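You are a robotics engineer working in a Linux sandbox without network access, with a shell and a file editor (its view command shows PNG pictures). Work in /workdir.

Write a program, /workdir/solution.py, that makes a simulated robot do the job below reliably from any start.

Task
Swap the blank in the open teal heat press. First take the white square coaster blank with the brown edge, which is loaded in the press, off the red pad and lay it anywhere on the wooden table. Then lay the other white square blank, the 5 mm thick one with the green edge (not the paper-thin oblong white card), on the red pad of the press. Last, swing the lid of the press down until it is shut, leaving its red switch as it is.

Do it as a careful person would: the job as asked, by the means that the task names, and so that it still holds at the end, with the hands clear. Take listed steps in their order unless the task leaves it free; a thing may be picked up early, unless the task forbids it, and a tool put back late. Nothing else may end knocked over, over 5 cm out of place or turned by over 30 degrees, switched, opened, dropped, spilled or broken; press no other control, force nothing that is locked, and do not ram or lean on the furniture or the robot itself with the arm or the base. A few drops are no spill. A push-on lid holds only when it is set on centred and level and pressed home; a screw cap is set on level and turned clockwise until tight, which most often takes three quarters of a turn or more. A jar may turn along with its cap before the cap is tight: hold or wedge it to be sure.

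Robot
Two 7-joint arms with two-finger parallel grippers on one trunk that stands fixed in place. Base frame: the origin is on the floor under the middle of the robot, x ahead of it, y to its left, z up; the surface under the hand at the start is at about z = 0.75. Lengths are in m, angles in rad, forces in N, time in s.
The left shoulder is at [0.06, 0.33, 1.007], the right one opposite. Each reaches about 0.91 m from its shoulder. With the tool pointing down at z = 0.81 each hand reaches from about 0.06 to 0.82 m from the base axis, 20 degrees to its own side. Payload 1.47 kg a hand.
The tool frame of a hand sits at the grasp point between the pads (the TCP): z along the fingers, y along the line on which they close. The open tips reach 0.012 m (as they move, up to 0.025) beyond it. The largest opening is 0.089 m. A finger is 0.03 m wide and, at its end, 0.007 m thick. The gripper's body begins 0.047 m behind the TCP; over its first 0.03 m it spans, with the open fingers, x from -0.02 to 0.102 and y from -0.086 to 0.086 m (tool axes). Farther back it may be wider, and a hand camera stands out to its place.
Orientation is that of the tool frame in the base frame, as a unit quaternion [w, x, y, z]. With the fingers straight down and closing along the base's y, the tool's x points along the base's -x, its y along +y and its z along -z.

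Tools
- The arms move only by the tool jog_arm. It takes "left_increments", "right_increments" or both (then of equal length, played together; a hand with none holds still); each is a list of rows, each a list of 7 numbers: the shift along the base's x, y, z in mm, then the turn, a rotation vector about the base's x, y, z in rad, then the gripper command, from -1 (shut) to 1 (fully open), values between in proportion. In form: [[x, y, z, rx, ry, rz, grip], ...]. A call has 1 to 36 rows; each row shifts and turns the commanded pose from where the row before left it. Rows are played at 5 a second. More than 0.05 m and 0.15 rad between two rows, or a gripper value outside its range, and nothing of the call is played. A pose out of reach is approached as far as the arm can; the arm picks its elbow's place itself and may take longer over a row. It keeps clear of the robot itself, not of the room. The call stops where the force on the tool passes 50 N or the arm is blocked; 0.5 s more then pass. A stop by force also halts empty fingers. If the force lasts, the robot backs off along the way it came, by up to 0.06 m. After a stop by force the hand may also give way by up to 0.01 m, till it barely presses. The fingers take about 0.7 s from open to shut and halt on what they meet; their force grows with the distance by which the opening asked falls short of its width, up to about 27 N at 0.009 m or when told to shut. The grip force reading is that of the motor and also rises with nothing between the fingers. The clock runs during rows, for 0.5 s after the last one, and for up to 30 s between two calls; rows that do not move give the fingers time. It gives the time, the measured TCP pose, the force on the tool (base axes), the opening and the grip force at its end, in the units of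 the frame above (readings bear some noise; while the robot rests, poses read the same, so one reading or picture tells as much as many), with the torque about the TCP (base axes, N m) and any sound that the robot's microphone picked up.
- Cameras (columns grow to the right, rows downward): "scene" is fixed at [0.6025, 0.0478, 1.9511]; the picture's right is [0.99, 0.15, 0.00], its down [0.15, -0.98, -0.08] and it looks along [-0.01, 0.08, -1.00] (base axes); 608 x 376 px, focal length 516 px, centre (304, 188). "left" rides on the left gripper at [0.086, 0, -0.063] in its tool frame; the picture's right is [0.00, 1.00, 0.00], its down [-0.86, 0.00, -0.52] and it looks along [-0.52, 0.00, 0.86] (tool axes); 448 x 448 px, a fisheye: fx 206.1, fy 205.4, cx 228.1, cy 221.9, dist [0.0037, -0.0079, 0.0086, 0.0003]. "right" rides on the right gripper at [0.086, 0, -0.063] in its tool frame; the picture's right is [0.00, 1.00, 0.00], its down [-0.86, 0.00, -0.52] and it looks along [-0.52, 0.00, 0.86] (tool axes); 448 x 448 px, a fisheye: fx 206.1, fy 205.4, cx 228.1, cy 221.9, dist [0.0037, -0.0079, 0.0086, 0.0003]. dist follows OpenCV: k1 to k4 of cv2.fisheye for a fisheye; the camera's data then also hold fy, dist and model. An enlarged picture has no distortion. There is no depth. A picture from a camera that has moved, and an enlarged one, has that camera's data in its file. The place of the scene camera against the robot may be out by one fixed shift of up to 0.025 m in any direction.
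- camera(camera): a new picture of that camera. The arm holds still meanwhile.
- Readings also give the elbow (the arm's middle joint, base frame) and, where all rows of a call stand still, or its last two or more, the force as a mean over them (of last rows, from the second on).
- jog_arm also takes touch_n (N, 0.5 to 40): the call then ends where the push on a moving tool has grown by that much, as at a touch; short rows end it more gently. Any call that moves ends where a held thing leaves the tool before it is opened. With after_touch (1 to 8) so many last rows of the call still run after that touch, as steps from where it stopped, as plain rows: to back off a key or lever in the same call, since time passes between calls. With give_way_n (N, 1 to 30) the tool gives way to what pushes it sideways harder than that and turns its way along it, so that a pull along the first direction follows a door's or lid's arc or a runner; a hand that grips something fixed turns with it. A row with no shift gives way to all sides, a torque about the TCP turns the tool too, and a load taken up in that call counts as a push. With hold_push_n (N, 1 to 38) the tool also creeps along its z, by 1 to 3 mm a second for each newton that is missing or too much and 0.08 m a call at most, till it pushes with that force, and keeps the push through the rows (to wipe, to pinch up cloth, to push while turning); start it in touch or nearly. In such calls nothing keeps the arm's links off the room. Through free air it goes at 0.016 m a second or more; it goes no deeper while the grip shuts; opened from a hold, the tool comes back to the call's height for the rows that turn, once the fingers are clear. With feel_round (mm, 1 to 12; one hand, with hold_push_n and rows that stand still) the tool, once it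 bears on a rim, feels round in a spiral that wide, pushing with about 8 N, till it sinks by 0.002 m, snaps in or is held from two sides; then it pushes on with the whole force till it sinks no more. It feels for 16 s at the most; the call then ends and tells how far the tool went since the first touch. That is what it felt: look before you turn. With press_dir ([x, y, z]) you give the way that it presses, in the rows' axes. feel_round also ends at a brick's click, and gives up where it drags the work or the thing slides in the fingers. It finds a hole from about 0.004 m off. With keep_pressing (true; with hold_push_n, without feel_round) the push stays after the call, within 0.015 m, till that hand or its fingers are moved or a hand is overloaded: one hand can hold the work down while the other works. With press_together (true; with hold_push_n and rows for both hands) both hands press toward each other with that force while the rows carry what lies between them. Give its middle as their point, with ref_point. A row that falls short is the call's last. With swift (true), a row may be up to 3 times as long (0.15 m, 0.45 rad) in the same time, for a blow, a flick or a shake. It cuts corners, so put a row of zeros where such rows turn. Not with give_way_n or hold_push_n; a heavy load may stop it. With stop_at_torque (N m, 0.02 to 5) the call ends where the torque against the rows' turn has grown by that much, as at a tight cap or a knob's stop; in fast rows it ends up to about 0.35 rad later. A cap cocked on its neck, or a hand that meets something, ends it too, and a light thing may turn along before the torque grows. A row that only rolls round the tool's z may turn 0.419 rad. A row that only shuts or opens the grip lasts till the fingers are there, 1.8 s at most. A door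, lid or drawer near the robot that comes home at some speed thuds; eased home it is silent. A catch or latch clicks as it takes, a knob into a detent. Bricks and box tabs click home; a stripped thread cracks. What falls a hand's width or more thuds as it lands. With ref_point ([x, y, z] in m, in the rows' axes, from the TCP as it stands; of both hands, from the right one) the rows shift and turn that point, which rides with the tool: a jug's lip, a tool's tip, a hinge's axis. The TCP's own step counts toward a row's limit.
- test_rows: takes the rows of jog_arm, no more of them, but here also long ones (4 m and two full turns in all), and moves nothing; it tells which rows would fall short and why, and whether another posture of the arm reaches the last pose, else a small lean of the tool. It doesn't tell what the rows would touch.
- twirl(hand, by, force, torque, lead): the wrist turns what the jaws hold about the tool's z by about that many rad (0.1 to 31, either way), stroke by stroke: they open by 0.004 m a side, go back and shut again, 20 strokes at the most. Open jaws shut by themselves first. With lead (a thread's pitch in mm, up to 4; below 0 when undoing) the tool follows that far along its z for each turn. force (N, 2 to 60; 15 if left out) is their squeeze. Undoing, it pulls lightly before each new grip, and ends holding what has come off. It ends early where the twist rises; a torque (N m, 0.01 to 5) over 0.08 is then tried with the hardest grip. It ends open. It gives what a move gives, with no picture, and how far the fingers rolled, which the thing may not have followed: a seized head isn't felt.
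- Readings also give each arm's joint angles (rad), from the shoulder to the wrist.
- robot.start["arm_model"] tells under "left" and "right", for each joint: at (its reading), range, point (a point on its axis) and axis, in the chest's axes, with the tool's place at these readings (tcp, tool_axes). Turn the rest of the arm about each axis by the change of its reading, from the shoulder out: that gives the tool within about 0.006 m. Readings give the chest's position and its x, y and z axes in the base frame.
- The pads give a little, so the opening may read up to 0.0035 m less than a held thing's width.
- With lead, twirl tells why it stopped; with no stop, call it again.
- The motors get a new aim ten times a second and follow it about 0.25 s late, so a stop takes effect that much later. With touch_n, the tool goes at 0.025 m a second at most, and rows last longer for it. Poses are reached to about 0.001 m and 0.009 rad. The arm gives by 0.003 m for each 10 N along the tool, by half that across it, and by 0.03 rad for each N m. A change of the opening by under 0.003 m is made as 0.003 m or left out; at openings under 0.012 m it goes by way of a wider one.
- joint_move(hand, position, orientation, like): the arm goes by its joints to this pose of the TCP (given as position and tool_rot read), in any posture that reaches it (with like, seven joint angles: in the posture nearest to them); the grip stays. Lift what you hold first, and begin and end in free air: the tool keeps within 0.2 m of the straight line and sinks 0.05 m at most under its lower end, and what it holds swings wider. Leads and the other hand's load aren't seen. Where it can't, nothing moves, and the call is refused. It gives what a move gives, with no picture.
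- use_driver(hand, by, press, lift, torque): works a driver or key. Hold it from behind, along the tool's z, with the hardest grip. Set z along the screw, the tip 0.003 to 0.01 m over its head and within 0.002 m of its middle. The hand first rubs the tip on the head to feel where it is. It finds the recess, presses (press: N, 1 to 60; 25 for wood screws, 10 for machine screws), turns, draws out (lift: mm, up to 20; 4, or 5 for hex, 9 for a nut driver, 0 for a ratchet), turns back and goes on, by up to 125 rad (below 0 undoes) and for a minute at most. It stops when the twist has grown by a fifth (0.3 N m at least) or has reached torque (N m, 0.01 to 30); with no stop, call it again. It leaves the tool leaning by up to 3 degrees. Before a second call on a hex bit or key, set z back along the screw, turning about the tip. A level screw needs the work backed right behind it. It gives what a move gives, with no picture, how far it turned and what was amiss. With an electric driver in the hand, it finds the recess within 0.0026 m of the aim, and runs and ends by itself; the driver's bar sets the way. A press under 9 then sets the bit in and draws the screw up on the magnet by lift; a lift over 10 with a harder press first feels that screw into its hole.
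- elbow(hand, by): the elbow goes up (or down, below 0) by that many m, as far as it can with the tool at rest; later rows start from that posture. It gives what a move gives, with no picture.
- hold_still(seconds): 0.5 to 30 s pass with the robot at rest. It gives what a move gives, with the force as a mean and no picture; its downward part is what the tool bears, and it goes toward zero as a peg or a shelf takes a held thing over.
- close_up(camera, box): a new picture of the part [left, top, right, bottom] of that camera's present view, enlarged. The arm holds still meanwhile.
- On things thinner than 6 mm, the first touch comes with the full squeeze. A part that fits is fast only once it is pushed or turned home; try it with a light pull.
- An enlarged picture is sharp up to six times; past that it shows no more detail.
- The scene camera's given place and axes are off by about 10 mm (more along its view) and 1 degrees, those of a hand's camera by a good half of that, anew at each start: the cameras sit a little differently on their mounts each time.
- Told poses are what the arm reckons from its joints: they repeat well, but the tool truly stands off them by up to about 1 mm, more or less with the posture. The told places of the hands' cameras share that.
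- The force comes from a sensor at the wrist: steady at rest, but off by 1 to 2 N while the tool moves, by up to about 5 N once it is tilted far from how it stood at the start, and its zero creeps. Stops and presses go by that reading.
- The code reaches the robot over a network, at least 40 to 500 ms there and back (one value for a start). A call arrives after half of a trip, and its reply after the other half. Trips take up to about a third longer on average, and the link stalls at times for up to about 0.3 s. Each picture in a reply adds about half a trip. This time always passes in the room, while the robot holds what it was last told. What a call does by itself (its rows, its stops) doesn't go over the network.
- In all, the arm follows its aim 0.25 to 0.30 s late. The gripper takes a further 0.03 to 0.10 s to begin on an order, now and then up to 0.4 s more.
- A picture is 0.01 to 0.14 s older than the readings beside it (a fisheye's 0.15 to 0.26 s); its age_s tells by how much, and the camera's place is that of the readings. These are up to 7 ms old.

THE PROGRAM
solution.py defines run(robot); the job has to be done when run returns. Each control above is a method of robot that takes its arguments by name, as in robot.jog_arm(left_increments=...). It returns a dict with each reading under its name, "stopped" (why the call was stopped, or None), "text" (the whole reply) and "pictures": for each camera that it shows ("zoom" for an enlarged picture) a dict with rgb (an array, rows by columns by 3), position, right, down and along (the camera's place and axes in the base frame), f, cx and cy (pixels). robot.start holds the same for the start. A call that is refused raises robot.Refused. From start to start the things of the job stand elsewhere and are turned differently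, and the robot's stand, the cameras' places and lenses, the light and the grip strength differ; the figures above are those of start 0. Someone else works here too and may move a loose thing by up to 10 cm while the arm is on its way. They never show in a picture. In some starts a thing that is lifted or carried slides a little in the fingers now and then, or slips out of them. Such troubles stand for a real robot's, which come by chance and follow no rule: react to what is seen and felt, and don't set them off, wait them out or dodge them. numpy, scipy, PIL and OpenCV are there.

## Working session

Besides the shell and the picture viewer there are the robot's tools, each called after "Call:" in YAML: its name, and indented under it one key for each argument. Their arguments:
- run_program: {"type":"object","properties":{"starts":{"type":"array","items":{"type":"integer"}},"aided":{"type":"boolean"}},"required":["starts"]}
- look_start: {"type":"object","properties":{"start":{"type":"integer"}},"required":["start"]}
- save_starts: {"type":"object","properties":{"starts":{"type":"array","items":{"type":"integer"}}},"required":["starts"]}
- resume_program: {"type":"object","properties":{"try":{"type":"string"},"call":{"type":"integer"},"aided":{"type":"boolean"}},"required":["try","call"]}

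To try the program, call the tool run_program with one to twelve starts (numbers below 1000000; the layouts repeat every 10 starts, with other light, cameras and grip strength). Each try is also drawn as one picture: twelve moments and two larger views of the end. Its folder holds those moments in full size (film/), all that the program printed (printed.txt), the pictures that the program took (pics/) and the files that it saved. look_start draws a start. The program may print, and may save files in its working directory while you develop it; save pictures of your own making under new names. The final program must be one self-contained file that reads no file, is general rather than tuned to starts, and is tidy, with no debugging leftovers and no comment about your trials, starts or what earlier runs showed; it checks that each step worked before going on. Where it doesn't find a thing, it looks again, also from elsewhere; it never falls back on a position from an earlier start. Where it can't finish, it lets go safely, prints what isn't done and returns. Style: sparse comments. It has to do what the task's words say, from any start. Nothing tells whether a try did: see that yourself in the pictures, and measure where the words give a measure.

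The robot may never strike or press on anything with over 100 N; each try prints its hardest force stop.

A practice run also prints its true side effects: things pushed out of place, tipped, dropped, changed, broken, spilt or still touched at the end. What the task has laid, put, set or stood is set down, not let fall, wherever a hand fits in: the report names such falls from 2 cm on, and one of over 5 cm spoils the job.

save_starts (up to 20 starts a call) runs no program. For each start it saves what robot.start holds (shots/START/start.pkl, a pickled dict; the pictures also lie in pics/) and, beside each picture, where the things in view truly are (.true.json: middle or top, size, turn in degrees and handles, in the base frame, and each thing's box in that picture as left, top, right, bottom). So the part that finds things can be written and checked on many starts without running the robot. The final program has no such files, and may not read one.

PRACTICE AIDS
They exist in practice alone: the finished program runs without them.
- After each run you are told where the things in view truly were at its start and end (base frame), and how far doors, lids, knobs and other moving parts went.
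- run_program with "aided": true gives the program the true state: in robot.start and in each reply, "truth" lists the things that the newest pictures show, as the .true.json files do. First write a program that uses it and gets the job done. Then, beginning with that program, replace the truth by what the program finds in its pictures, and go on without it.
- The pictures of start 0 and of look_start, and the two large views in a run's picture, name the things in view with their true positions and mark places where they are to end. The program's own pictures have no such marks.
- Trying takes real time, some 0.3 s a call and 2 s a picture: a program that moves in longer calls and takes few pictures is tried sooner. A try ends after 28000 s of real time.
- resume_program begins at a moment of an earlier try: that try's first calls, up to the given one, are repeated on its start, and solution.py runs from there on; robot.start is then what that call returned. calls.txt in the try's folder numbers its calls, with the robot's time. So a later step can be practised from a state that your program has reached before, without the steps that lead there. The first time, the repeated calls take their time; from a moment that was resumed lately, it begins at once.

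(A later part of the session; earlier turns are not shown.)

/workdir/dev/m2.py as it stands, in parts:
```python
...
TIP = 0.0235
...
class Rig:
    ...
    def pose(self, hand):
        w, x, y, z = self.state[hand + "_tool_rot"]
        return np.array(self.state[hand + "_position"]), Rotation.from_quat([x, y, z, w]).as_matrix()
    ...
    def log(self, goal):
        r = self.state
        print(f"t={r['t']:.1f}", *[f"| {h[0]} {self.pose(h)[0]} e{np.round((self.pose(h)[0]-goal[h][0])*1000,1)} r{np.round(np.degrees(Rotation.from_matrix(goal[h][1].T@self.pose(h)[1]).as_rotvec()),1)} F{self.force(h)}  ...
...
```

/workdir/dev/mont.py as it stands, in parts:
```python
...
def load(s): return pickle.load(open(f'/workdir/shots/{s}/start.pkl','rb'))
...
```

```bash
cd /workdir; for s in 2 5 16; do echo "--- $s"; grep -E '##|==|MOVED|^lift|^touch|^squeeze|short|heard|leaves|left the' runs/009_start$s/printed.txt | sed -E 's/^t=.*(heard.*|stopped.*)/\1/' | cut -c1-130 | awk '/^squeeze/{printf "%.1f %.4f ",$2,$3; next}{print}'; done; grep -l MOVED runs/009*/printed.txt; grep -c heard runs/009*/printed.txt
```

```text
--- 2
== carry [0.742  0.125  0.7995] 0.0 [0.522 0.315 0.75 ] 15.554404414272572 {'left': np.float64(70.0), 'right': np.float64(64.0)}
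  ## brown [0.722, 0.094, 0.802] 178.0 0 [0.8, 0.805]
MOVED
  ## brown [0.722, 0.094, 0.802] 178.0 0 [0.8, 0.805]
lift {'left': np.float64(0.0020299426365400454), 'right': np.float64(-0.005862896716924586)}
6.8 0.0906   ## brown [0.723, 0.09, 0.803] 178.0 0 [0.8, 0.805]
5.2 0.0905   ## brown [0.723, 0.093, 0.819] 178.0 1 [0.815, 0.822]
7.2 0.0904   ## brown [0.543, 0.124, 0.818] 179.0 1 [0.815, 0.822]
6.8 0.0903   ## brown [0.543, 0.124, 0.767] 180.0 1 [0.764, 0.771]
7.4 0.0903   ## brown [0.523, 0.314, 0.767] -165.0 1 [0.763, 0.77]
7.5 0.0903   ## brown [0.523, 0.314, 0.76] -165.0 0 [0.757, 0.763]
9.5 0.0899   ## brown [0.523, 0.314, 0.756] -164.0 5 [0.75, 0.762]
  ## brown [0.523, 0.315, 0.752] -164.0 0 [0.75, 0.755]
== slide left [ 0.513 -0.114  0.75 ] 18.0 [0.542 0.125 0.75 ] 0.0
  ## green [0.513, -0.114, 0.752] -162.0 0 [0.75, 0.755]
touch -0.00018670331778514182
  ## green [0.544, 0.123, 0.752] 180.0 0 [0.75, 0.755]
  ## green [0.543, 0.123, 0.752] 180.0 0 [0.75, 0.755]
== carry [0.543 0.123 0.75 ] 0.0 [0.742  0.125  0.7995] 0.0 {'left': np.float64(70.0), 'right': np.float64(64.0)}
  ## green [0.543, 0.123, 0.752] 180.0 0 [0.75, 0.755]
lift {'left': np.float64(0.0016299426365399782), 'right': np.float64(0.001837103283075454)}
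7.9 0.0902   ## green [0.545, 0.123, 0.752] -180.0 0 [0.75, 0.755]
6.5 0.0900   ## green [0.544, 0.123, 0.769] -180.0 1 [0.765, 0.772]
7.3 0.0900   ## green [0.544, 0.125, 0.818] -180.0 2 [0.814, 0.822]
6.0 0.0901   ## green [0.744, 0.126, 0.819] -180.0 1 [0.815, 0.822]
6.1 0.0905   ## green [0.744, 0.126, 0.809] -180.0 1 [0.805, 0.812]
6.5 0.0903   ## green [0.744, 0.126, 0.803] -180.0 0 [0.8, 0.805]
  ## green [0.743, 0.125, 0.802] 180.0 0 [0.8, 0.805]
== lid
--- 5
== carry [0.766  0.063  0.7995] -6.000000000000009 [0.5671 0.275  0.75  ] 12.933772701044777 {'left': np.float64(70.0), 'right': n
  ## brown [0.784, 0.099, 0.802] 174.0 0 [0.8, 0.805]
MOVED
  ## brown [0.784, 0.099, 0.802] 174.0 0 [0.8, 0.805]
lift {'left': np.float64(-0.005970057363459962), 'right': np.float64(0.0032512502166563385)}
5.7 0.0898   ## brown [0.784, 0.102, 0.802] 174.0 0 [0.8, 0.805]
5.8 0.0897   ## brown [0.784, 0.1, 0.819] 174.0 0 [0.817, 0.822]
7.3 0.0894   ## brown [0.567, 0.083, 0.819] 175.0 1 [0.816, 0.822]
6.1 0.0896   ## brown [0.568, 0.084, 0.768] 174.0 0 [0.765, 0.771]
6.1 0.0896   ## brown [0.567, 0.274, 0.767] -166.0 0 [0.765, 0.77]
6.1 0.0896   ## brown [0.567, 0.274, 0.76] -166.0 1 [0.757, 0.763]
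7.3 0.0892   ## brown [0.567, 0.274, 0.756] -166.0 5 [0.75, 0.762]
  ## brown [0.567, 0.274, 0.752] -167.0 0 [0.75, 0.755]
== slide left [0.453 0.005 0.75 ] 13.999999999999995 [0.5671 0.0839 0.75  ] -6.000000000000034
  ## green [0.453, 0.005, 0.752] -76.0 0 [0.75, 0.755]
touch 0.0006132966822148811
  ## green [0.563, 0.083, 0.752] -95.0 0 [0.75, 0.755]
  ## green [0.563, 0.083, 0.752] -95.0 0 [0.75, 0.755]
== carry [0.563 0.083 0.75 ] -5.000000000000007 [0.766  0.063  0.7995] -6.000000000000034 {'left': np.float64(70.0), 'right': np.f
  ## green [0.563, 0.083, 0.752] -95.0 0 [0.75, 0.755]
lift {'left': np.float64(0.0019299426365399451), 'right': np.float64(0.0022512502166563376)}
7.1 0.0891   ## green [0.564, 0.084, 0.752] -95.0 0 [0.75, 0.755]
6.8 0.0891   ## green [0.564, 0.083, 0.769] -95.0 1 [0.766, 0.772]
7.2 0.0889   ## green [0.568, 0.084, 0.819] -95.0 1 [0.816, 0.822]
5.8 0.0893   ## green [0.768, 0.064, 0.82] -96.0 1 [0.816, 0.823]
6.3 0.0893   ## green [0.768, 0.064, 0.809] -96.0 1 [0.805, 0.812]
6.4 0.0894   ## green [0.768, 0.064, 0.802] -96.0 0 [0.8, 0.805]
  ## green [0.766, 0.063, 0.802] -97.0 0 [0.8, 0.805]
== lid
--- 16
== carry [0.784  0.139  0.7995] 0.9999999999999887 [0.5607 0.3251 0.75  ] 15.053630279977574 {'left': np.float64(70.0), 'right': n
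  ## brown [0.806, 0.167, 0.802] -178.0 0 [0.8, 0.805]
MOVED
  ## brown [0.806, 0.167, 0.802] -178.0 0 [0.8, 0.805]
lift {'left': np.float64(0.0011299426365400332), 'right': np.float64(0.001213161168540473)}
t=36.0 | l [0.7986 0.2338 0.824 ] e[-0.8 12.  -0.3] r[-0.  -0.   0.1] F[0.7 0.4 0.3] q[ 0.1  0.9  0.   1.3 -0.   0.6  1.7] | r [0.
-0.0 0.1069   ## brown [0.806, 0.167, 0.802] -178.0 0 [0.8, 0.805]
t=38.9 | l [0.7989 0.2218 0.8414] e[-0.5 -0.  -0.9] r[-0.  -0.   0.1] F[0.1 0.3 0.3] q[ 0.2  0.9 -0.   1.2 -0.   0.7  1.8] | r [0.
0.1 0.0944   ## brown [0.806, 0.167, 0.802] -178.0 0 [0.8, 0.805]
0.1 0.0789   ## brown [0.806, 0.167, 0.802] -178.0 0 [0.8, 0.805]
0.0 0.0793   ## brown [0.806, 0.167, 0.802] -178.0 0 [0.8, 0.805]
0.2 0.0780   ## brown [0.806, 0.167, 0.802] -178.0 0 [0.8, 0.805]
0.0 0.0774   ## brown [0.806, 0.167, 0.802] -178.0 0 [0.8, 0.805]
-0.1 0.0773   ## brown [0.806, 0.167, 0.802] -178.0 0 [0.8, 0.805]
  ## brown [0.806, 0.167, 0.802] -178.0 0 [0.8, 0.805]
== slide left [0.547 0.079 0.75 ] 27.0 [0.584  0.1355 0.75  ] 0.9999999999999887
  ## green [0.547, 0.079, 0.752] -63.0 0 [0.75, 0.755]
touch 0.00021329668221481413
  ## green [0.583, 0.133, 0.752] -87.0 0 [0.75, 0.755]
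  ## green [0.583, 0.133, 0.752] -87.0 0 [0.75, 0.755]
== carry [0.583 0.133 0.75 ] 3.0000000000000044 [0.784  0.139  0.7995] 0.9999999999999887 {'left': np.float64(70.0), 'right': np.f
  ## green [0.583, 0.133, 0.752] -87.0 0 [0.75, 0.755]
lift {'left': np.float64(0.0016299426365399782), 'right': np.float64(0.001013161168540384)}
6.3 0.0897   ## green [0.584, 0.132, 0.752] -87.0 0 [0.75, 0.755]
6.6 0.0898   ## green [0.583, 0.132, 0.769] -87.0 0 [0.766, 0.772]
6.7 0.0898   ## green [0.585, 0.135, 0.819] -88.0 1 [0.816, 0.822]
5.4 0.0900   ## green [0.785, 0.139, 0.819] -89.0 1 [0.816, 0.822]
5.6 0.0898   ## green [0.785, 0.139, 0.809] -89.0 1 [0.806, 0.812]
6.4 0.0899   ## green [0.786, 0.139, 0.807] -89.0 0 [0.805, 0.81]
  ## green [0.784, 0.146, 0.807] -90.0 0 [0.805, 0.81]
== lid
runs/009_start16/printed.txt
runs/009_start2/printed.txt
runs/009_start5/printed.txt
runs/009_start1/printed.txt:0
runs/009_start10/printed.txt:0
runs/009_start13/printed.txt:0
runs/009_start16/printed.txt:0
runs/009_start18/printed.txt:0
runs/009_start2/printed.txt:0
runs/009_start4/printed.txt:0
runs/009_start5/printed.txt:0
runs/009_start7/printed.txt:0
runs/009_start9/printed.txt:0
```

View /workdir/runs/009_start16/film.png

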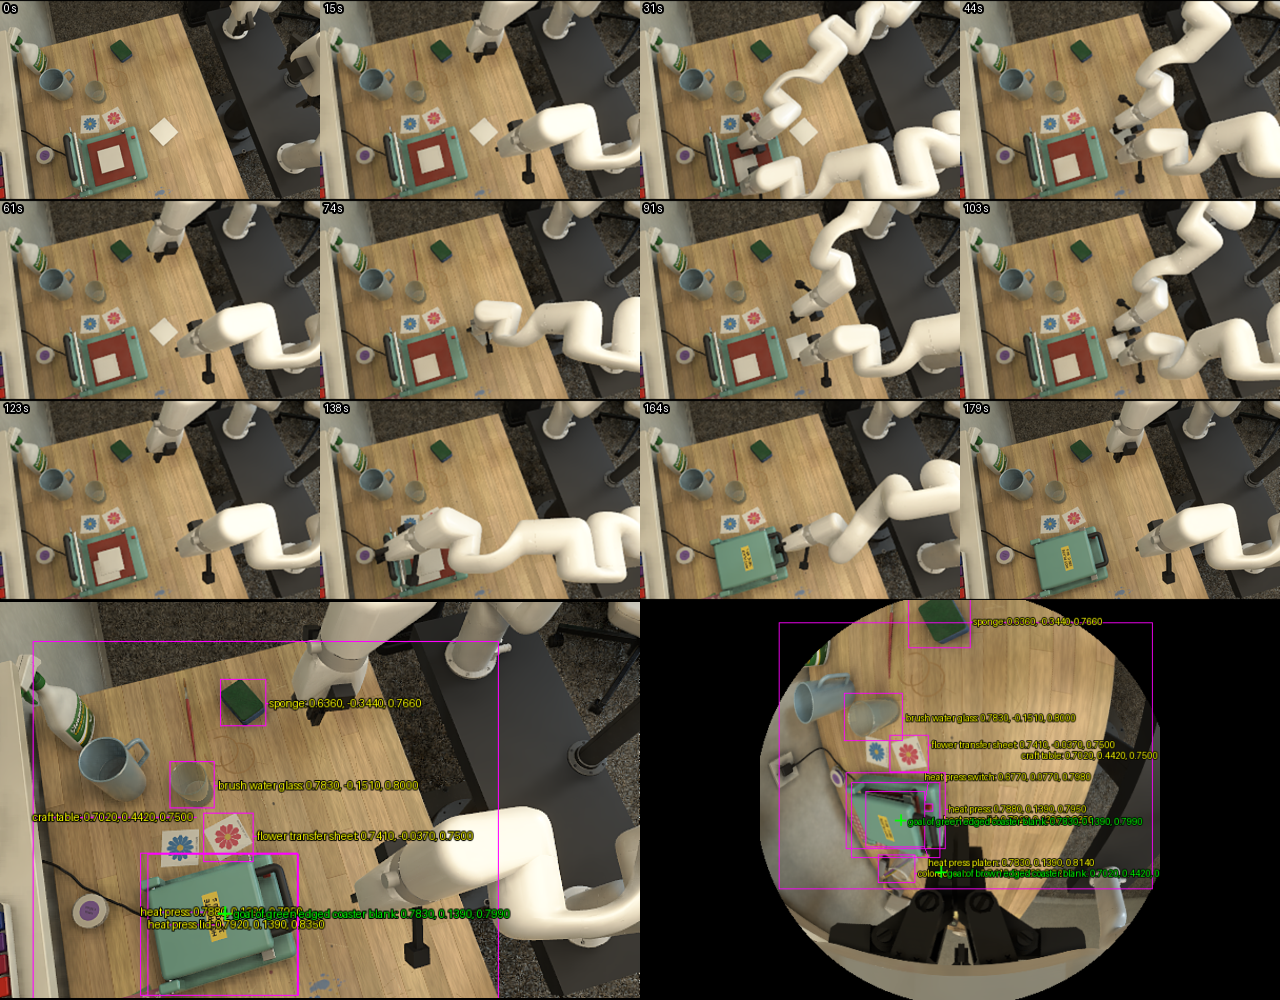

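```bash
cd /workdir; ls runs/009_start2/*.pkl | xargs -n1 basename | tr '\n' ' '; python3 - <<'EOF'
import pickle,glob,numpy as np,cv2
p,st,T=pickle.load(open('runs/009_start2/p00_survey_left.pkl','rb'))
print({k:v for k,v in p.items() if k!='rgb'})
s=pickle.load(open('shots/2/start.pkl','rb')); print(s['arm_model']['left']['range'])
ims=[]
for d in sorted(glob.glob('runs/00[89]_start*')):
    for h in ('left','right'):
        p,st,T=pickle.load(open(f'{d}/p00_survey_{h}.pkl','rb'))
        ims.append(cv2.resize(p['rgb'][210:330,168:288,::-1],None,fx=2,fy=2,interpolation=cv2.INTER_NEAREST))
cv2.imwrite('dev/v.png',np.vstack([np.hstack(ims[i:i+6]) for i in range(0,24,6)]))
for f in sorted(glob.glob('runs/009_start2/p*left.pkl')):
    p,st,T=pickle.load(open(f,'rb')); print(f[-20:],T['heat press pad']['top'],end='; ')
EOF
```

```text
p00_survey_left.pkl p00_survey_right.pkl p01_hover_left.pkl p01_hover_right.pkl p02_near_left.pkl p02_near_right.pkl p03_near_left.pkl p03_near_right.pkl p04_low_left.pkl p04_low_right.pkl p05_held_left.pkl p06_held_left.pkl p07_held_left.pkl p08_held_left.pkl p09_held_left.pkl p10_held_left.pkl p11_hover_left.pkl p11_hover_right.pkl p12_survey_left.pkl p12_survey_right.pkl p13_over_left.pkl p14_close_left.pkl p15_close_left.pkl p16_over_left.pkl p17_survey_left.pkl p17_survey_right.pkl p18_hover_left.pkl p18_hover_right.pkl p19_near_left.pkl p19_near_right.pkl p20_low_left.pkl p20_low_right.pkl p21_held_left.pkl p22_held_left.pkl p23_held_left.pkl p24_held_left.pkl p25_held_left.pkl p26_hover_left.pkl p26_hover_right.pkl p27_survey_left.pkl p27_survey_right.pkl p28_bar_left.pkl p29_bar_left.pkl p30_lid_left.pkl p31_lid_left.pkl p32_lid_left.pkl p33_shut_left.pkl p34_survey_left.pkl p34_survey_right.pkl {'position': array([0.5022, 0.2983, 1.1324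]), 'right': array([ 0.9666, -0.0028,  0.256 ]), 'down': array([-0.1438, -0.8333,  0.5339]), 'along': array([ 0.2118, -0.5529, -0.8059]), 'f': 206.1, 'cx': 228.1, 'cy': 221.9, 'fy': 205.4, 'dist': array([ 0.0037, -0.0079,  0.0086,  0.0003]), 'model': 'fisheye', 'age_s': 0.219}
[[-3.05433, 3.05433], [-2.02458, 2.05949], [-3.05433, 3.05433], [-0.05236, 3.15905], [-3.05433, 3.05433], [-1.65806, 3.10669], [-3.05433, 3.05433]]
/p00_survey_left.pkl [0.742, 0.125, 0.799]; 2/p01_hover_left.pkl [0.742, 0.125, 0.799]; t2/p02_near_left.pkl [0.742, 0.125, 0.799]; t2/p03_near_left.pkl [0.742, 0.125, 0.799]; rt2/p04_low_left.pkl [0.744, 0.13, 0.799]; t2/p05_held_left.pkl [0.744, 0.13, 0.799]; t2/p06_held_left.pkl [0.744, 0.13, 0.799]; t2/p07_held_left.pkl [0.744, 0.13, 0.799]; t2/p08_held_left.pkl [0.744, 0.13, 0.799]; t2/p09_held_left.pkl [0.744, 0.13, 0.799]; t2/p10_held_left.pkl [0.744, 0.13, 0.799]; 2/p11_hover_left.pkl [0.744, 0.13, 0.799]; /p12_survey_left.pkl [0.744, 0.13, 0.799]; t2/p13_over_left.pkl [0.744, 0.13, 0.799]; 2/p14_close_left.pkl [0.744, 0.13, 0.799]; 2/p15_close_left.pkl [0.744, 0.13, 0.799]; t2/p16_over_left.pkl [0.744, 0.13, 0.799]; /p17_survey_left.pkl [0.744, 0.13, 0.799]; 2/p18_hover_left.pkl [0.744, 0.13, 0.799]; t2/p19_near_left.pkl [0.744, 0.13, 0.799]; rt2/p20_low_left.pkl [0.744, 0.13, 0.799]; t2/p21_held_left.pkl [0.744, 0.13, 0.799]; t2/p22_held_left.pkl [0.744, 0.13, 0.799]; t2/p23_held_left.pkl [0.744, 0.13, 0.799]; t2/p24_held_left.pkl [0.744, 0.13, 0.799]; t2/p25_held_left.pkl [0.744, 0.13, 0.799]; 2/p26_hover_left.pkl [0.744, 0.13, 0.799]; /p27_survey_left.pkl [0.744, 0.13, 0.799]; rt2/p28_bar_left.pkl [0.744, 0.13, 0.799]; rt2/p29_bar_left.pkl [0.744, 0.13, 0.799]; rt2/p30_lid_left.pkl [0.744, 0.13, 0.799]; rt2/p31_lid_left.pkl [0.744, 0.13, 0.799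]; rt2/p32_lid_left.pkl [0.744, 0.13, 0.799]; t2/p33_shut_left.pkl [0.743, 0.13, 0.799]; /p34_survey_left.pkl [0.743, 0.13, 0.799]; 
```

View /workdir/dev/v.png

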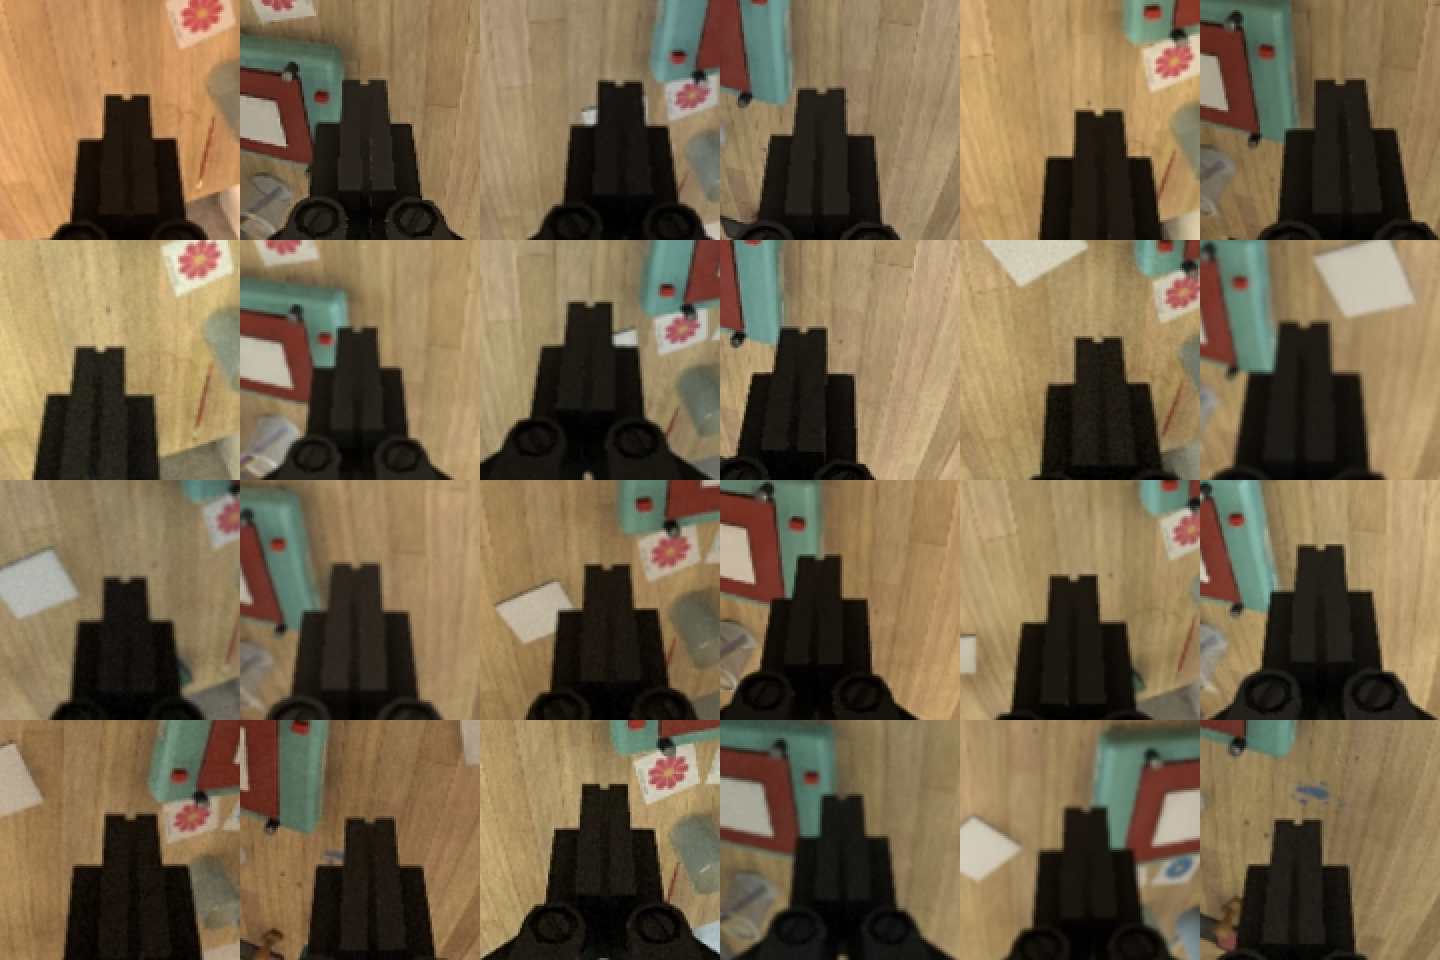

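```bash
cd /workdir; cat > dev/vis.py <<'EOF'
import cv2
import numpy as np
from scipy.optimize import least_squares
from scipy.spatial.transform import Rotation
UP = np.array([0.0, 0.0, 1.0])
TABLE_Z = 0.75; PAD_Z = TABLE_Z + 0.0495; DECK_Z = PAD_Z - 0.008
HALF = 0.045; THICK = 0.005; TIP = 0.0235
def heading(yaw): return np.array([np.cos(yaw), np.sin(yaw), 0.0])
def across(yaw): return heading(yaw + np.pi / 2)
def wrap(a, period): return (a + period / 2) % period - period / 2

class View:
    def __init__(self, picture):
        self.origin = np.array(picture["position"], float)
        self.axes = np.array([picture[k] for k in ("right", "down", "along")], float)
        self.lens = picture
        self.rgb = cv2.GaussianBlur(np.float32(picture["rgb"]), (0, 0), 0.7)
        self.log = np.log(self.rgb + 4)

    def pixels(self, points):
        x, y, z = np.moveaxis((points - self.origin) @ self.axes.T, -1, 0)
        r = np.hypot(x, y) + 1e-9
        angle = np.arctan2(r, z)
        bent = angle * np.polyval([*self.lens["dist"][::-1], 1], angle ** 2) / r
        return np.stack([self.lens["cx"] + self.lens["f"] * bent * x, self.lens["cy"] + self.lens["fy"] * bent * y], -1)

    def sample(self, image, points):
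        uv = np.float32(self.pixels(points))
        flat = uv.reshape(-1, uv.shape[-2], 2)
        return cv2.remap(np.float32(image), flat, None, cv2.INTER_LINEAR).reshape(uv.shape[:-1] + image.shape[2:])

def grid(x0, x1, y0, y1, z, step):
    x, y = np.meshgrid(np.arange(x0, x1, step), np.arange(y0, y1, step))
    return np.dstack([x, y, np.full_like(x, z)])

def wood_colour(view):
    return np.median(view.sample(view.log, grid(0.36, 0.58, -0.25, 0.35, TABLE_Z, 0.005)).reshape(-1, 3), axis=0)

def finger_tip(view):
    dark = np.float32(view.rgb.max(2) < 62)
    shape = np.zeros((44, 56), np.float32)
    shape[:10] = -1; shape[10:30, :14] = shape[10:30, 42:] = -1
    shape[10:, 17:39] = 1
    score = cv2.matchTemplate(dark[205:325, 170:286], shape, cv2.TM_CCORR)
    row, col = np.unravel_index(score.argmax(), score.shape)
    return np.array([170 + col + 27.5, 205 + row + 9.5]), score.max() / (shape > 0).sum()
EOF
cat > dev/t6.py <<'EOF'
import pickle,glob,sys
sys.path.insert(0,'dev')
from vis import *
np.set_printoptions(precision=2,suppress=True,linewidth=170)
B, G = 'brown edged coaster blank', 'green edged coaster blank'
def q2R(q): return Rotation.from_quat([q[1],q[2],q[3],q[0]]).as_matrix()
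rows={}
for d in sorted(glob.glob('runs/00[89]_start*')):
    for h in ('left','right'):
        p,st,T=pickle.load(open(f'{d}/p00_survey_{h}.pkl','rb'))
        v=View(p); w=wood_colour(v); tip,sc=finger_tip(v)
        P=np.array(st[h+'_position'])+q2R(st[h+'_tool_rot'])@[0.015,0,TIP]
        print(d[-8:],h,np.exp(w)-4,tip,round(sc,2),v.pixels(P),np.round([p['f'],p['cx'],p['cy']],1), v.rgb[int(tip[1])+15,int(tip[0])-5])
        for f in sorted(glob.glob(f'{d}/p*_{h}.pkl')):
            p,st,T=pickle.load(open(f,'rb')); v=View(p); tag=f.split('_')[-2]
            if tag not in('survey','hover','over'): continue
            for n in (B,G):
                c=np.array(T[n]['centre'])+[0,0,0.003]; uv=v.pixels(c)
                if uv[1]>235 and abs(uv[0]-228)<70 or uv[1]>320 or np.linalg.norm(uv-[228,222])>200 or int(f.split('/p')[-1][:2])>28: continue
                x=v.sample(v.log,c[None,None])[0,0]-w
                rows.setdefault((tag,'pad' if c[2]>0.78 else 'table'),[]).append([x[2]-x[0],x[0]-x[1],x[1]])
for k,r in rows.items():
    r=np.array(r); print(k,len(r),*[np.percentile(r[:,i],[0,5,50,95,100]) for i in range(3)])
EOF
python3 dev/t6.py
```

```text
8_start0 left [209.99 153.03  99.94] [231.5 258.5] 0.96 [227.05 249.04] [206.1 228.1 221.9] [33.37 23.56 15.21]
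8_start0 right [162.69 135.12  95.75] [229.5 250.5] 0.97 [228.28 250.03] [206.1 228.1 221.9] [39.88 35.   27.39]
8_start3 left [166.28 143.62 112.98] [237.5 250.5] 0.98 [227.15 248.3 ] [206.1 228.1 221.9] [23.4  20.19 15.33]
8_start3 right [163.86 141.03 108.45] [218.5 254.5] 0.98 [228.03 250.61] [206.1 228.1 221.9] [36.35 32.48 26.13]
9_start1 left [196.27 159.3  106.67] [237.5 265.5] 0.98 [227.83 248.67] [206.1 228.1 221.9] [32.72 25.82 16.83]
9_start1 right [150.63 124.79  85.72] [238.5 249.5] 0.98 [228.48 250.44] [206.1 228.1 221.9] [31.98 28.15 20.83]
_start10 left [204.09 178.48 124.67] [217.5 264.5] 0.98 [226.56 248.15] [206.1 228.1 221.9] [36.41 34.01 26.29]
_start10 right [178.35 150.66 107.32] [225.5 254.5] 0.92 [227.87 250.91] [206.1 228.1 221.9] [35.55 31.72 24.39]
_start13 left [175.56 156.26 118.55] [222.5 241.5] 0.98 [227.01 248.14] [206.1 228.1 221.9] [29.09 26.08 18.97]
_start13 right [187.36 160.58 123.88] [209.5 254.5] 0.98 [227.74 250.79] [206.1 228.1 221.9] [26.89 23.96 18.64]
_start16 left [188.26 160.31 111.8 ] [236.5 259.5] 0.98 [226.46 248.34] [206.1 228.1 221.9] [31.71 27.51 19.62]
_start16 right [181.48 152.83 108.86] [218.5 251.5] 0.98 [228.03 250.46] [206.1 228.1 221.9] [27.27 25.42 19.43]
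_start18 left [150.36 132.47  99.59] [230.5 259.5] 0.96 [227.18 248.19] [206.1 228.1 221.9] [18.32 15.87 11.53]
_start18 right [173.09 143.19 102.54] [225.5 252.5] 0.98 [228.42 250.76] [206.1 228.1 221.9] [43.22 37.39 29.86]
9_start2 left [171.03 140.38  95.95] [231.5 252.5] 0.98 [227.59 248.08] [206.1 228.1 221.9] [28.26 21.94 14.75]
9_start2 right [177.65 142.74  98.59] [216.5 247.5] 0.97 [228.2  250.21] [206.1 228.1 221.9] [26.57 21.14 14.25]
9_start4 left [176.25 151.13 108.12] [224.5 258.5] 0.98 [226.96 247.84] [206.1 228.1 221.9] [28.49 23.83 16.48]
9_start4 right [189.2  160.92 115.06] [227.5 243.5] 0.98 [228.26 251.12] [206.1 228.1 221.9] [34.54 31.48 25.49]
9_start5 left [160.97 127.03  85.88] [233.5 257.5] 0.99 [227.37 248.16] [206.1 228.1 221.9] [25.09 19.5  11.23]
9_start5 right [149.7  115.87  77.81] [232.5 259.5] 0.99 [227.94 249.97] [206.1 228.1 221.9] [29.6  23.08 14.45]
9_start7 left [178.16 152.06 106.5 ] [229.5 242.5] 0.98 [227.2  248.06] [206.1 228.1 221.9] [30.67 27.09 19.5 ]
9_start7 right [150.29 132.14  95.33] [228.5 247.5] 0.97 [227.7  250.84] [206.1 228.1 221.9] [21.88 21.35 18.41]
9_start9 left [171.39 143.63 102.84] [230.5 253.5] 0.96 [227.17 248.8 ] [206.1 228.1 221.9] [25.6  20.72 13.55]
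9_start9 right [155.33 133.97  95.73] [216.5 259.5] 0.97 [228.5 249.7] [206.1 228.1 221.9] [31.73 28.69 24.09]
('survey', 'pad') 42 [0.34 0.35 0.37 0.39 0.4 ] [-0.15 -0.15 -0.13 -0.13 -0.12] [0.06 0.12 0.23 0.31 0.33]
('survey', 'table') 82 [0.32 0.34 0.37 0.4  0.41] [-0.15 -0.15 -0.14 -0.12 -0.12] [0.07 0.16 0.29 0.45 0.56]
('hover', 'pad') 49 [0.32 0.33 0.36 0.39 0.39] [-0.15 -0.15 -0.14 -0.12 -0.11] [-0.11 -0.06  0.06  0.23  0.27]
('hover', 'table') 66 [0.33 0.33 0.36 0.4  0.41] [-0.15 -0.15 -0.13 -0.12 -0.11] [-0.01  0.04  0.15  0.3   0.38]
('over', 'table') 29 [0.36 0.36 0.37 0.39 0.4 ] [-0.15 -0.15 -0.13 -0.13 -0.12] [0.08 0.12 0.25 0.46 0.52]
```

```bash
cd /workdir; cat > dev/vis.py <<'EOF'
import cv2
import numpy as np
from scipy.optimize import least_squares
from scipy.spatial.transform import Rotation
UP = np.array([0.0, 0.0, 1.0])
TABLE_Z = 0.75; PAD_Z = TABLE_Z + 0.0495; DECK_Z = PAD_Z - 0.008
HALF = 0.045; THICK = 0.005; TIP = 0.0235
PAD_HALF = (0.08, 0.085)
def heading(yaw): return np.array([np.cos(yaw), np.sin(yaw), 0.0])
def across(yaw): return heading(yaw + np.pi / 2)
def wrap(a, period): return (a + period / 2) % period - period / 2

def grid(x0, x1, y0, y1, z, step):
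    x, y = np.meshgrid(np.arange(x0, x1, step), np.arange(y0, y1, step))
    return np.dstack([x, y, np.full_like(x, z)])

class View:
    def __init__(self, picture, offset=(0, 0, 0)):
        self.lens = picture
        self.axes = np.array([picture[k] for k in ("right", "down", "along")], float)
        self.origin = np.array(picture["position"], float) + np.dot(offset, self.axes)
        self.rgb = cv2.GaussianBlur(np.float32(picture["rgb"]), (0, 0), 0.7)
        self.log = np.log(self.rgb + 4)
        self.dark = (self.rgb.max(2) < 62) & (self.rgb[..., 0] - self.rgb[..., 1] < 20)
        hidden = cv2.morphologyEx(np.uint8(self.dark), cv2.MORPH_OPEN, np.ones((9, 9), np.uint8))
        hidden[335:] = 1
        self.clear = cv2.dilate(hidden, np.ones((7, 7), np.uint8)) == 0

    def classify(self, wood):
        r, g, b = np.moveaxis(self.log - wood, -1, 0)
        self.white = (abs(b - r - 0.37) < 0.13) & (abs(r - g + 0.135) < 0.08) & (g > -0.9)
        self.wood = (abs(b - r) < 0.16) & (abs(r - g) < 0.08) & (g > -0.8)
        self.red = r - g > 0.25
        self.teal = r - g < -0.3
        self.redness = r - g

    def pixels(self, points):
        x, y, z = np.moveaxis((points - self.origin) @ self.axes.T, -1, 0)
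        r = np.hypot(x, y) + 1e-9
        angle = np.arctan2(r, z)
        bent = angle * np.polyval([*self.lens["dist"][::-1], 1], angle ** 2) / r
        return np.stack([self.lens["cx"] + self.lens["f"] * bent * x, self.lens["cy"] + self.lens["fy"] * bent * y], -1)

    def sample(self, image, points):
        return cv2.remap(np.float32(image), np.float32(self.pixels(points)), None, cv2.INTER_LINEAR)

def wood_colour(view):
    return np.median(view.sample(view.log, grid(0.36, 0.58, -0.25, 0.35, TABLE_Z, 0.005)).reshape(-1, 3), axis=0)

def finger_tip(view):
    shape = np.zeros((44, 56), np.float32)
    shape[:10] = shape[10:30, :14] = shape[10:30, 42:] = -1
    shape[10:, 17:39] = 1
    score = cv2.matchTemplate(np.float32(view.dark[205:325, 170:286]), shape, cv2.TM_CCORR)
    row, col = np.unravel_index(score.argmax(), score.shape)
    return np.array([170 + col + 27.5, 205 + row + 9.5]), score.max() / (shape > 0).sum()

def mount_offset(view, tip, bias=0.0):
    seen, score = finger_tip(view)
    return np.r_[(view.pixels(tip) + [0, bias] - seen) * np.linalg.norm(tip - view.origin) / view.lens["f"], 0]

def edge_points(view, kind, centre, yaw, reach):
    half, level, inside = (((HALF, HALF), view.rgb[..., 2], view.white) if kind == "blank" else (PAD_HALF, np.clip(view.redness, -0.3, 0.4), view.red))
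    steps = np.arange(-reach - 0.004, reach + 0.0041, 0.0005)
    found = []
    for side in range(4):
        normal, along = heading(yaw + side * np.pi / 2), across(yaw + side * np.pi / 2)
        middle = centre + half[side % 2] * normal
        if kind == "blank":
            middle = middle + THICK * UP
        elif (view.origin - middle) @ normal > 0:
            middle = middle - (PAD_Z - DECK_Z) * UP
        points = middle + np.linspace(-0.88, 0.88, 15)[:, None, None] * half[1 - side % 2] * along + steps[:, None] * normal
        profile, ok, within = (view.sample(image, points) for image in (level, view.clear, inside))
        for i, k in enumerate((profile[:, :-4] - profile[:, 4:])[:, 6:-6].argmax(1) + 8):
            if ok[i, k - 8:k + 9].min() > 0.9 and within[i, k - 8] > 0.5 and within[i, k + 8] < 0.5:
                found.append([*points[i, k, :2], side, half[side % 2]])
    return found

def fit(views, kind, centre, yaw, reaches=(0.012, 0.006)):
    for reach in reaches:
        edges = np.array([p for view in views for p in edge_points(view, kind, centre, yaw, reach)])
        if len(edges) < 8 or len(set(edges[:, 2] % 2)) < 2:
            return None
        def miss(pose):
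            angle = pose[2] + edges[:, 2] * np.pi / 2
            return (edges[:, 0] - pose[0]) * np.cos(angle) + (edges[:, 1] - pose[1]) * np.sin(angle) - edges[:, 3]
        best = least_squares(miss, [*centre[:2], yaw], loss="soft_l1", f_scale=0.002)
        centre, yaw = np.r_[best.x[:2], centre[2]], best.x[2]
    return centre, yaw, len(edges), np.median(abs(best.fun)), [np.median(best.fun[edges[:, 2] % 2 == k]) for k in (0, 1)]
EOF
cat > dev/t6.py <<'EOF'
import pickle,glob,sys
sys.path.insert(0,'dev')
from vis import *
np.set_printoptions(precision=1,suppress=True,linewidth=170)
B, G = 'brown edged coaster blank', 'green edged coaster blank'
def q2R(q): return Rotation.from_quat([q[1],q[2],q[3],q[0]]).as_matrix()
H=('left','right')
def evaluate(cal,bias,verbose=False):
  res={}
  for d in sorted(glob.glob('runs/00[89]_start*')):
    off={};wood={}
    for h in H:
        p,st,T=pickle.load(open(f'{d}/p00_survey_{h}.pkl','rb'))
        v=View(p); wood[h]=wood_colour(v)
        P=np.array(st[h+'_position'])+q2R(st[h+'_tool_rot'])@[0.015,0,TIP]
        off[h]=cal*mount_offset(v,P,bias)
    for n in range(0,28):
        fs=sorted(glob.glob(f'{d}/p{n:02d}_*.pkl'))
        if not fs: continue
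        tag=fs[0].split('_')[-2]
        if tag not in ('survey','hover','near','over','close'): continue
        views=[]
        for f in fs:
            h=f.split('_')[-1][:-4]; p,st,T=pickle.load(open(f,'rb')); v=View(p,off[h]); v.classify(wood[h]); views.append(v)
        tcp=np.mean([st[f.split('_')[-1][:-4]+'_position'] for f in fs],0)
        for name in (B,G,'heat press pad'):
            t=T[name]; c=np.array(t.get('centre',t.get('top'))); c[2]=PAD_Z if c[2]>0.78 else TABLE_Z
            if tag!='survey' and np.linalg.norm((c-tcp)[:2])>0.07: continue
            kind='pad' if name[0]=='h' else 'blank'
            yaw=wrap(np.radians(t['yaw']),np.pi/2)
            r=fit(views,kind,c+[0.003,-0.003,0],yaw+0.03)
            key=(tag,kind,'pad' if c[2]>0.78 else 'table')
            if r is None: res.setdefault(key+('none',),[]).append([0]*7); continue
            res.setdefault(key,[]).append([*(1000*(r[0]-c)[:2]),np.degrees(r[1]-yaw),r[2],1000*r[3],*(1000*np.array(r[4]))])
  print('cal',cal,bias)
  for k in sorted(res):
    r=np.array(res[k]); print(' ',k,len(r),'mean',r.mean(0),'sd',r.std(0)[:3],'max',abs(r).max(0)[[0,1,2,4]],'minN',r[:,3].min())
evaluate(0,0); evaluate(1,0)
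EOF
python3 dev/t6.py
```

```text
cal 0 0
  ('close', 'blank', 'table') 24 mean [ 2.3 -2.   1.8 37.   1.3  0.8  0.8] sd [3.6 5.  5. ] max [ 9.8  9.6 20.9  3.5] minN 22.0
  ('hover', 'blank', 'pad') 25 mean [  1.8  -1.6   0.  114.    2.9   1.    0.2] sd [3.1 3.2 0.9] max [7.1 7.6 3.7 5.4] minN 76.0
  ('hover', 'blank', 'table') 23 mean [  1.5  -1.7  -0.4 116.3   2.7   0.4   0.4] sd [3.4 3.4 1. ] max [7.  8.4 3.8 5.4] minN 108.0
  ('hover', 'pad', 'pad') 24 mean [  1.9  -1.5   0.2 108.4   2.5   0.8  -0.4] sd [3.3 3.3 0.8] max [7.8 7.2 2.4 4.1] minN 93.0
  ('near', 'blank', 'pad') 15 mean [ 4.  -1.6  1.4 34.5  1.6  0.3 -1. ] sd [4.  5.3 3.7] max [12.4 10.1 12.6  2.7] minN 18.0
  ('near', 'blank', 'table') 12 mean [ 2.3 -2.   1.4 33.9  1.6 -0.2 -0.4] sd [2.8 6.5 3.4] max [ 7.5 17.5 10.   2.8] minN 22.0
  ('near', 'pad', 'pad') 15 mean [ 3.3 -1.9  0.5 46.7  1.8  0.1 -0.6] sd [3.7 4.1 1.7] max [ 9.4 10.3  4.7  3.2] minN 27.0
  ('over', 'blank', 'table') 24 mean [ 2.4 -1.8  0.3 59.8  0.9  0.7  0.5] sd [4.3 4.2 0.6] max [10.7  9.2  1.9  2.7] minN 56.0
  ('survey', 'blank', 'pad') 27 mean [ 5.6 -0.9 -0.5 95.7  2.1  1.2  0.7] sd [6.3 2.8 1. ] max [15.7  7.6  3.2  4.4] minN 43.0
  ('survey', 'blank', 'table') 69 mean [ 2.2 -1.3 -0.1 88.1  1.7  0.2 -0.1] sd [4.7 4.3 0.9] max [12.4 11.4  2.9  5. ] minN 57.0
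  ('survey', 'pad', 'pad') 48 mean [ 6.1 -0.7  0.  95.4  1.9 -0.3 -0.4] sd [5.7 3.2 0.6] max [15.6  7.7  1.5  5. ] minN 73.0
cal 1 0
  ('close', 'blank', 'table') 24 mean [ 0.9  0.2  0.7 39.   1.1  0.7  0.7] sd [2.  2.2 3.3] max [ 8.1  6.8 15.3  3.4] minN 28.0
  ('hover', 'blank', 'pad') 25 mean [ -0.1   0.2   0.  114.9   1.7   0.6   0.7] sd [1.6 1.8 0.5] max [3.  3.7 1.7 4.2] minN 67.0
  ('hover', 'blank', 'table') 23 mean [ -0.2  -0.1  -0.1 117.8   1.7   0.1   0.1] sd [1.6 1.9 0.4] max [2.9 3.5 0.9 3.5] minN 114.0
  ('hover', 'pad', 'pad') 24 mean [ -0.2  -0.3  -0.1 110.2   1.8  -0.3   0.2] sd [1.5 2.7 0.3] max [2.7 6.4 0.7 2.9] minN 84.0
  ('near', 'blank', 'pad') 15 mean [ 1.5  0.   0.2 36.9  1.   0.3  0.2] sd [2.2 1.6 1. ] max [6.8 3.9 2.3 1.8] minN 23.0
  ('near', 'blank', 'table') 12 mean [ 0.7 -0.   0.2 36.1  1.4 -0.1  1.3] sd [1.7 1.6 0.9] max [4.5 3.7 1.6 2.2] minN 28.0
  ('near', 'pad', 'pad') 15 mean [ 0.7 -0.8  0.1 51.1  1.5 -0.4  0.3] sd [2.4 1.7 0.7] max [6.9 5.4 1.5 4.4] minN 29.0
  ('over', 'blank', 'table') 24 mean [ 1.   0.2  0.1 59.8  0.7  0.4  0.2] sd [1.2 3.7 0.3] max [3.  8.5 0.8 2.2] minN 56.0
  ('survey', 'blank', 'pad') 27 mean [ 1.7  1.8  0.  98.8  2.3  1.2  1.3] sd [2.6 3.8 0.7] max [5.8 9.  1.4 4.5] minN 42.0
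  ('survey', 'blank', 'table') 69 mean [ 0.1  0.9  0.  90.   1.3  0.1 -0.1] sd [2.3 4.7 0.7] max [ 5.3 12.7  3.1  3.6] minN 57.0
  ('survey', 'pad', 'pad') 48 mean [ 2.5  1.2 -0.1 96.5  2.1 -0.8 -0.4] sd [2.7 3.3 0.5] max [6.1 7.5 0.9 3.2] minN 56.0
```

```bash
cd /workdir; sed -i 's/^evaluate(0,0); evaluate(1,0)/for c,b in eval(sys.argv[1]): evaluate(c,b)/' dev/t6.py; python3 dev/t6.py "[(1,2),(1,4),(1,-2),(1.2,2),(0.85,2)]" | grep -E "cal|hover|over"
```

```text
cal 1 2
  ('hover', 'blank', 'pad') 25 mean [ -0.3   0.   -0.1 115.7   1.6   0.6   0.7] sd [1.6 1.7 0.4] max [3.  3.7 0.9 3.7] minN 71.0
  ('hover', 'blank', 'table') 23 mean [ -0.3  -0.3  -0.1 118.5   1.4   0.1   0.2] sd [1.6 1.8 0.4] max [3.1 3.5 0.7 3.6] minN 116.0
  ('hover', 'pad', 'pad') 24 mean [ -0.3  -0.2  -0.1 111.1   1.7  -0.1  -0.1] sd [1.5 2.3 0.4] max [2.8 4.8 0.8 2.7] minN 94.0
  ('over', 'blank', 'table') 24 mean [ 0.7  0.   0.1 59.8  0.7  0.5  0.3] sd [1.1 3.  0.4] max [2.6 7.4 0.9 2.2] minN 56.0
cal 1 4
  ('hover', 'blank', 'pad') 25 mean [ -0.4  -0.1  -0.  116.    1.5   0.6   0.4] sd [1.7 1.7 0.3] max [3.1 3.8 0.8 2.5] minN 74.0
  ('hover', 'blank', 'table') 23 mean [ -0.5  -0.4  -0.1 118.7   1.4   0.2   0.1] sd [1.6 1.9 0.3] max [3.3 3.5 0.7 2.7] minN 115.0
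  ('hover', 'pad', 'pad') 24 mean [ -0.5  -0.2  -0.  111.6   1.7  -0.   -0.3] sd [1.6 2.  0.4] max [3.  4.5 0.8 3.2] minN 104.0
  ('over', 'blank', 'table') 24 mean [ 0.3 -0.2  0.1 59.8  0.7  0.6  0.4] sd [1.1 2.4 0.4] max [2.1 6.2 0.8 2.4] minN 56.0
cal 1 -2
  ('hover', 'blank', 'pad') 25 mean [  0.    0.5  -0.  113.3   2.1   0.4   0.9] sd [1.6 2.3 0.5] max [3.2 6.7 1.3 4.6] minN 54.0
  ('hover', 'blank', 'table') 23 mean [  0.   -0.   -0.2 116.6   2.3  -0.    0.4] sd [1.6 2.2 0.4] max [2.8 5.5 0.8 4.5] minN 102.0
  ('hover', 'pad', 'pad') 24 mean [ -0.   -0.5  -0.1 107.9   1.8  -0.5   0.9] sd [1.5 3.3 0.3] max [2.7 9.  0.8 3.7] minN 86.0
  ('over', 'blank', 'table') 24 mean [ 1.3  0.4  0.  59.8  0.7  0.3  0.1] sd [1.4 4.6 0.4] max [3.7 9.6 0.8 2.1] minN 56.0
cal 1.2 2
  ('hover', 'blank', 'pad') 25 mean [ -0.7   0.4  -0.  115.7   1.6   0.4   0.7] sd [1.8 1.9 0.4] max [3.8 4.4 0.9 4.1] minN 72.0
  ('hover', 'blank', 'table') 23 mean [ -0.7  -0.   -0.2 118.3   1.5  -0.    0.2] sd [1.6 2.2 0.4] max [3.6 4.1 0.9 4.4] minN 116.0
  ('hover', 'pad', 'pad') 24 mean [ -0.8   0.1  -0.1 110.5   1.6  -0.3  -0.3] sd [1.6 2.7 0.3] max [4.  5.5 0.8 3.3] minN 84.0
  ('over', 'blank', 'table') 24 mean [ 0.3  0.4  0.1 59.8  0.7  0.5  0.3] sd [1.5 3.4 0.4] max [4.1 8.3 0.8 2.2] minN 56.0
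cal 0.85 2
  ('hover', 'blank', 'pad') 25 mean [  0.   -0.3  -0.  115.8   1.7   0.6   0.7] sd [1.6 1.7 0.4] max [3.  3.3 0.7 2.9] minN 72.0
  ('hover', 'blank', 'table') 23 mean [  0.   -0.5  -0.1 118.5   1.5   0.1   0.3] sd [1.6 1.8 0.3] max [3.  3.1 0.6 3.3] minN 115.0
  ('hover', 'pad', 'pad') 24 mean [  0.   -0.4  -0.  111.5   1.7  -0.    0.1] sd [1.6 2.  0.4] max [2.5 3.6 0.8 3.1] minN 102.0
  ('over', 'blank', 'table') 24 mean [ 0.9 -0.3  0.1 59.8  0.8  0.5  0.4] sd [1.2 2.7 0.4] max [3.3 6.6 0.8 2.3] minN 56.0
```

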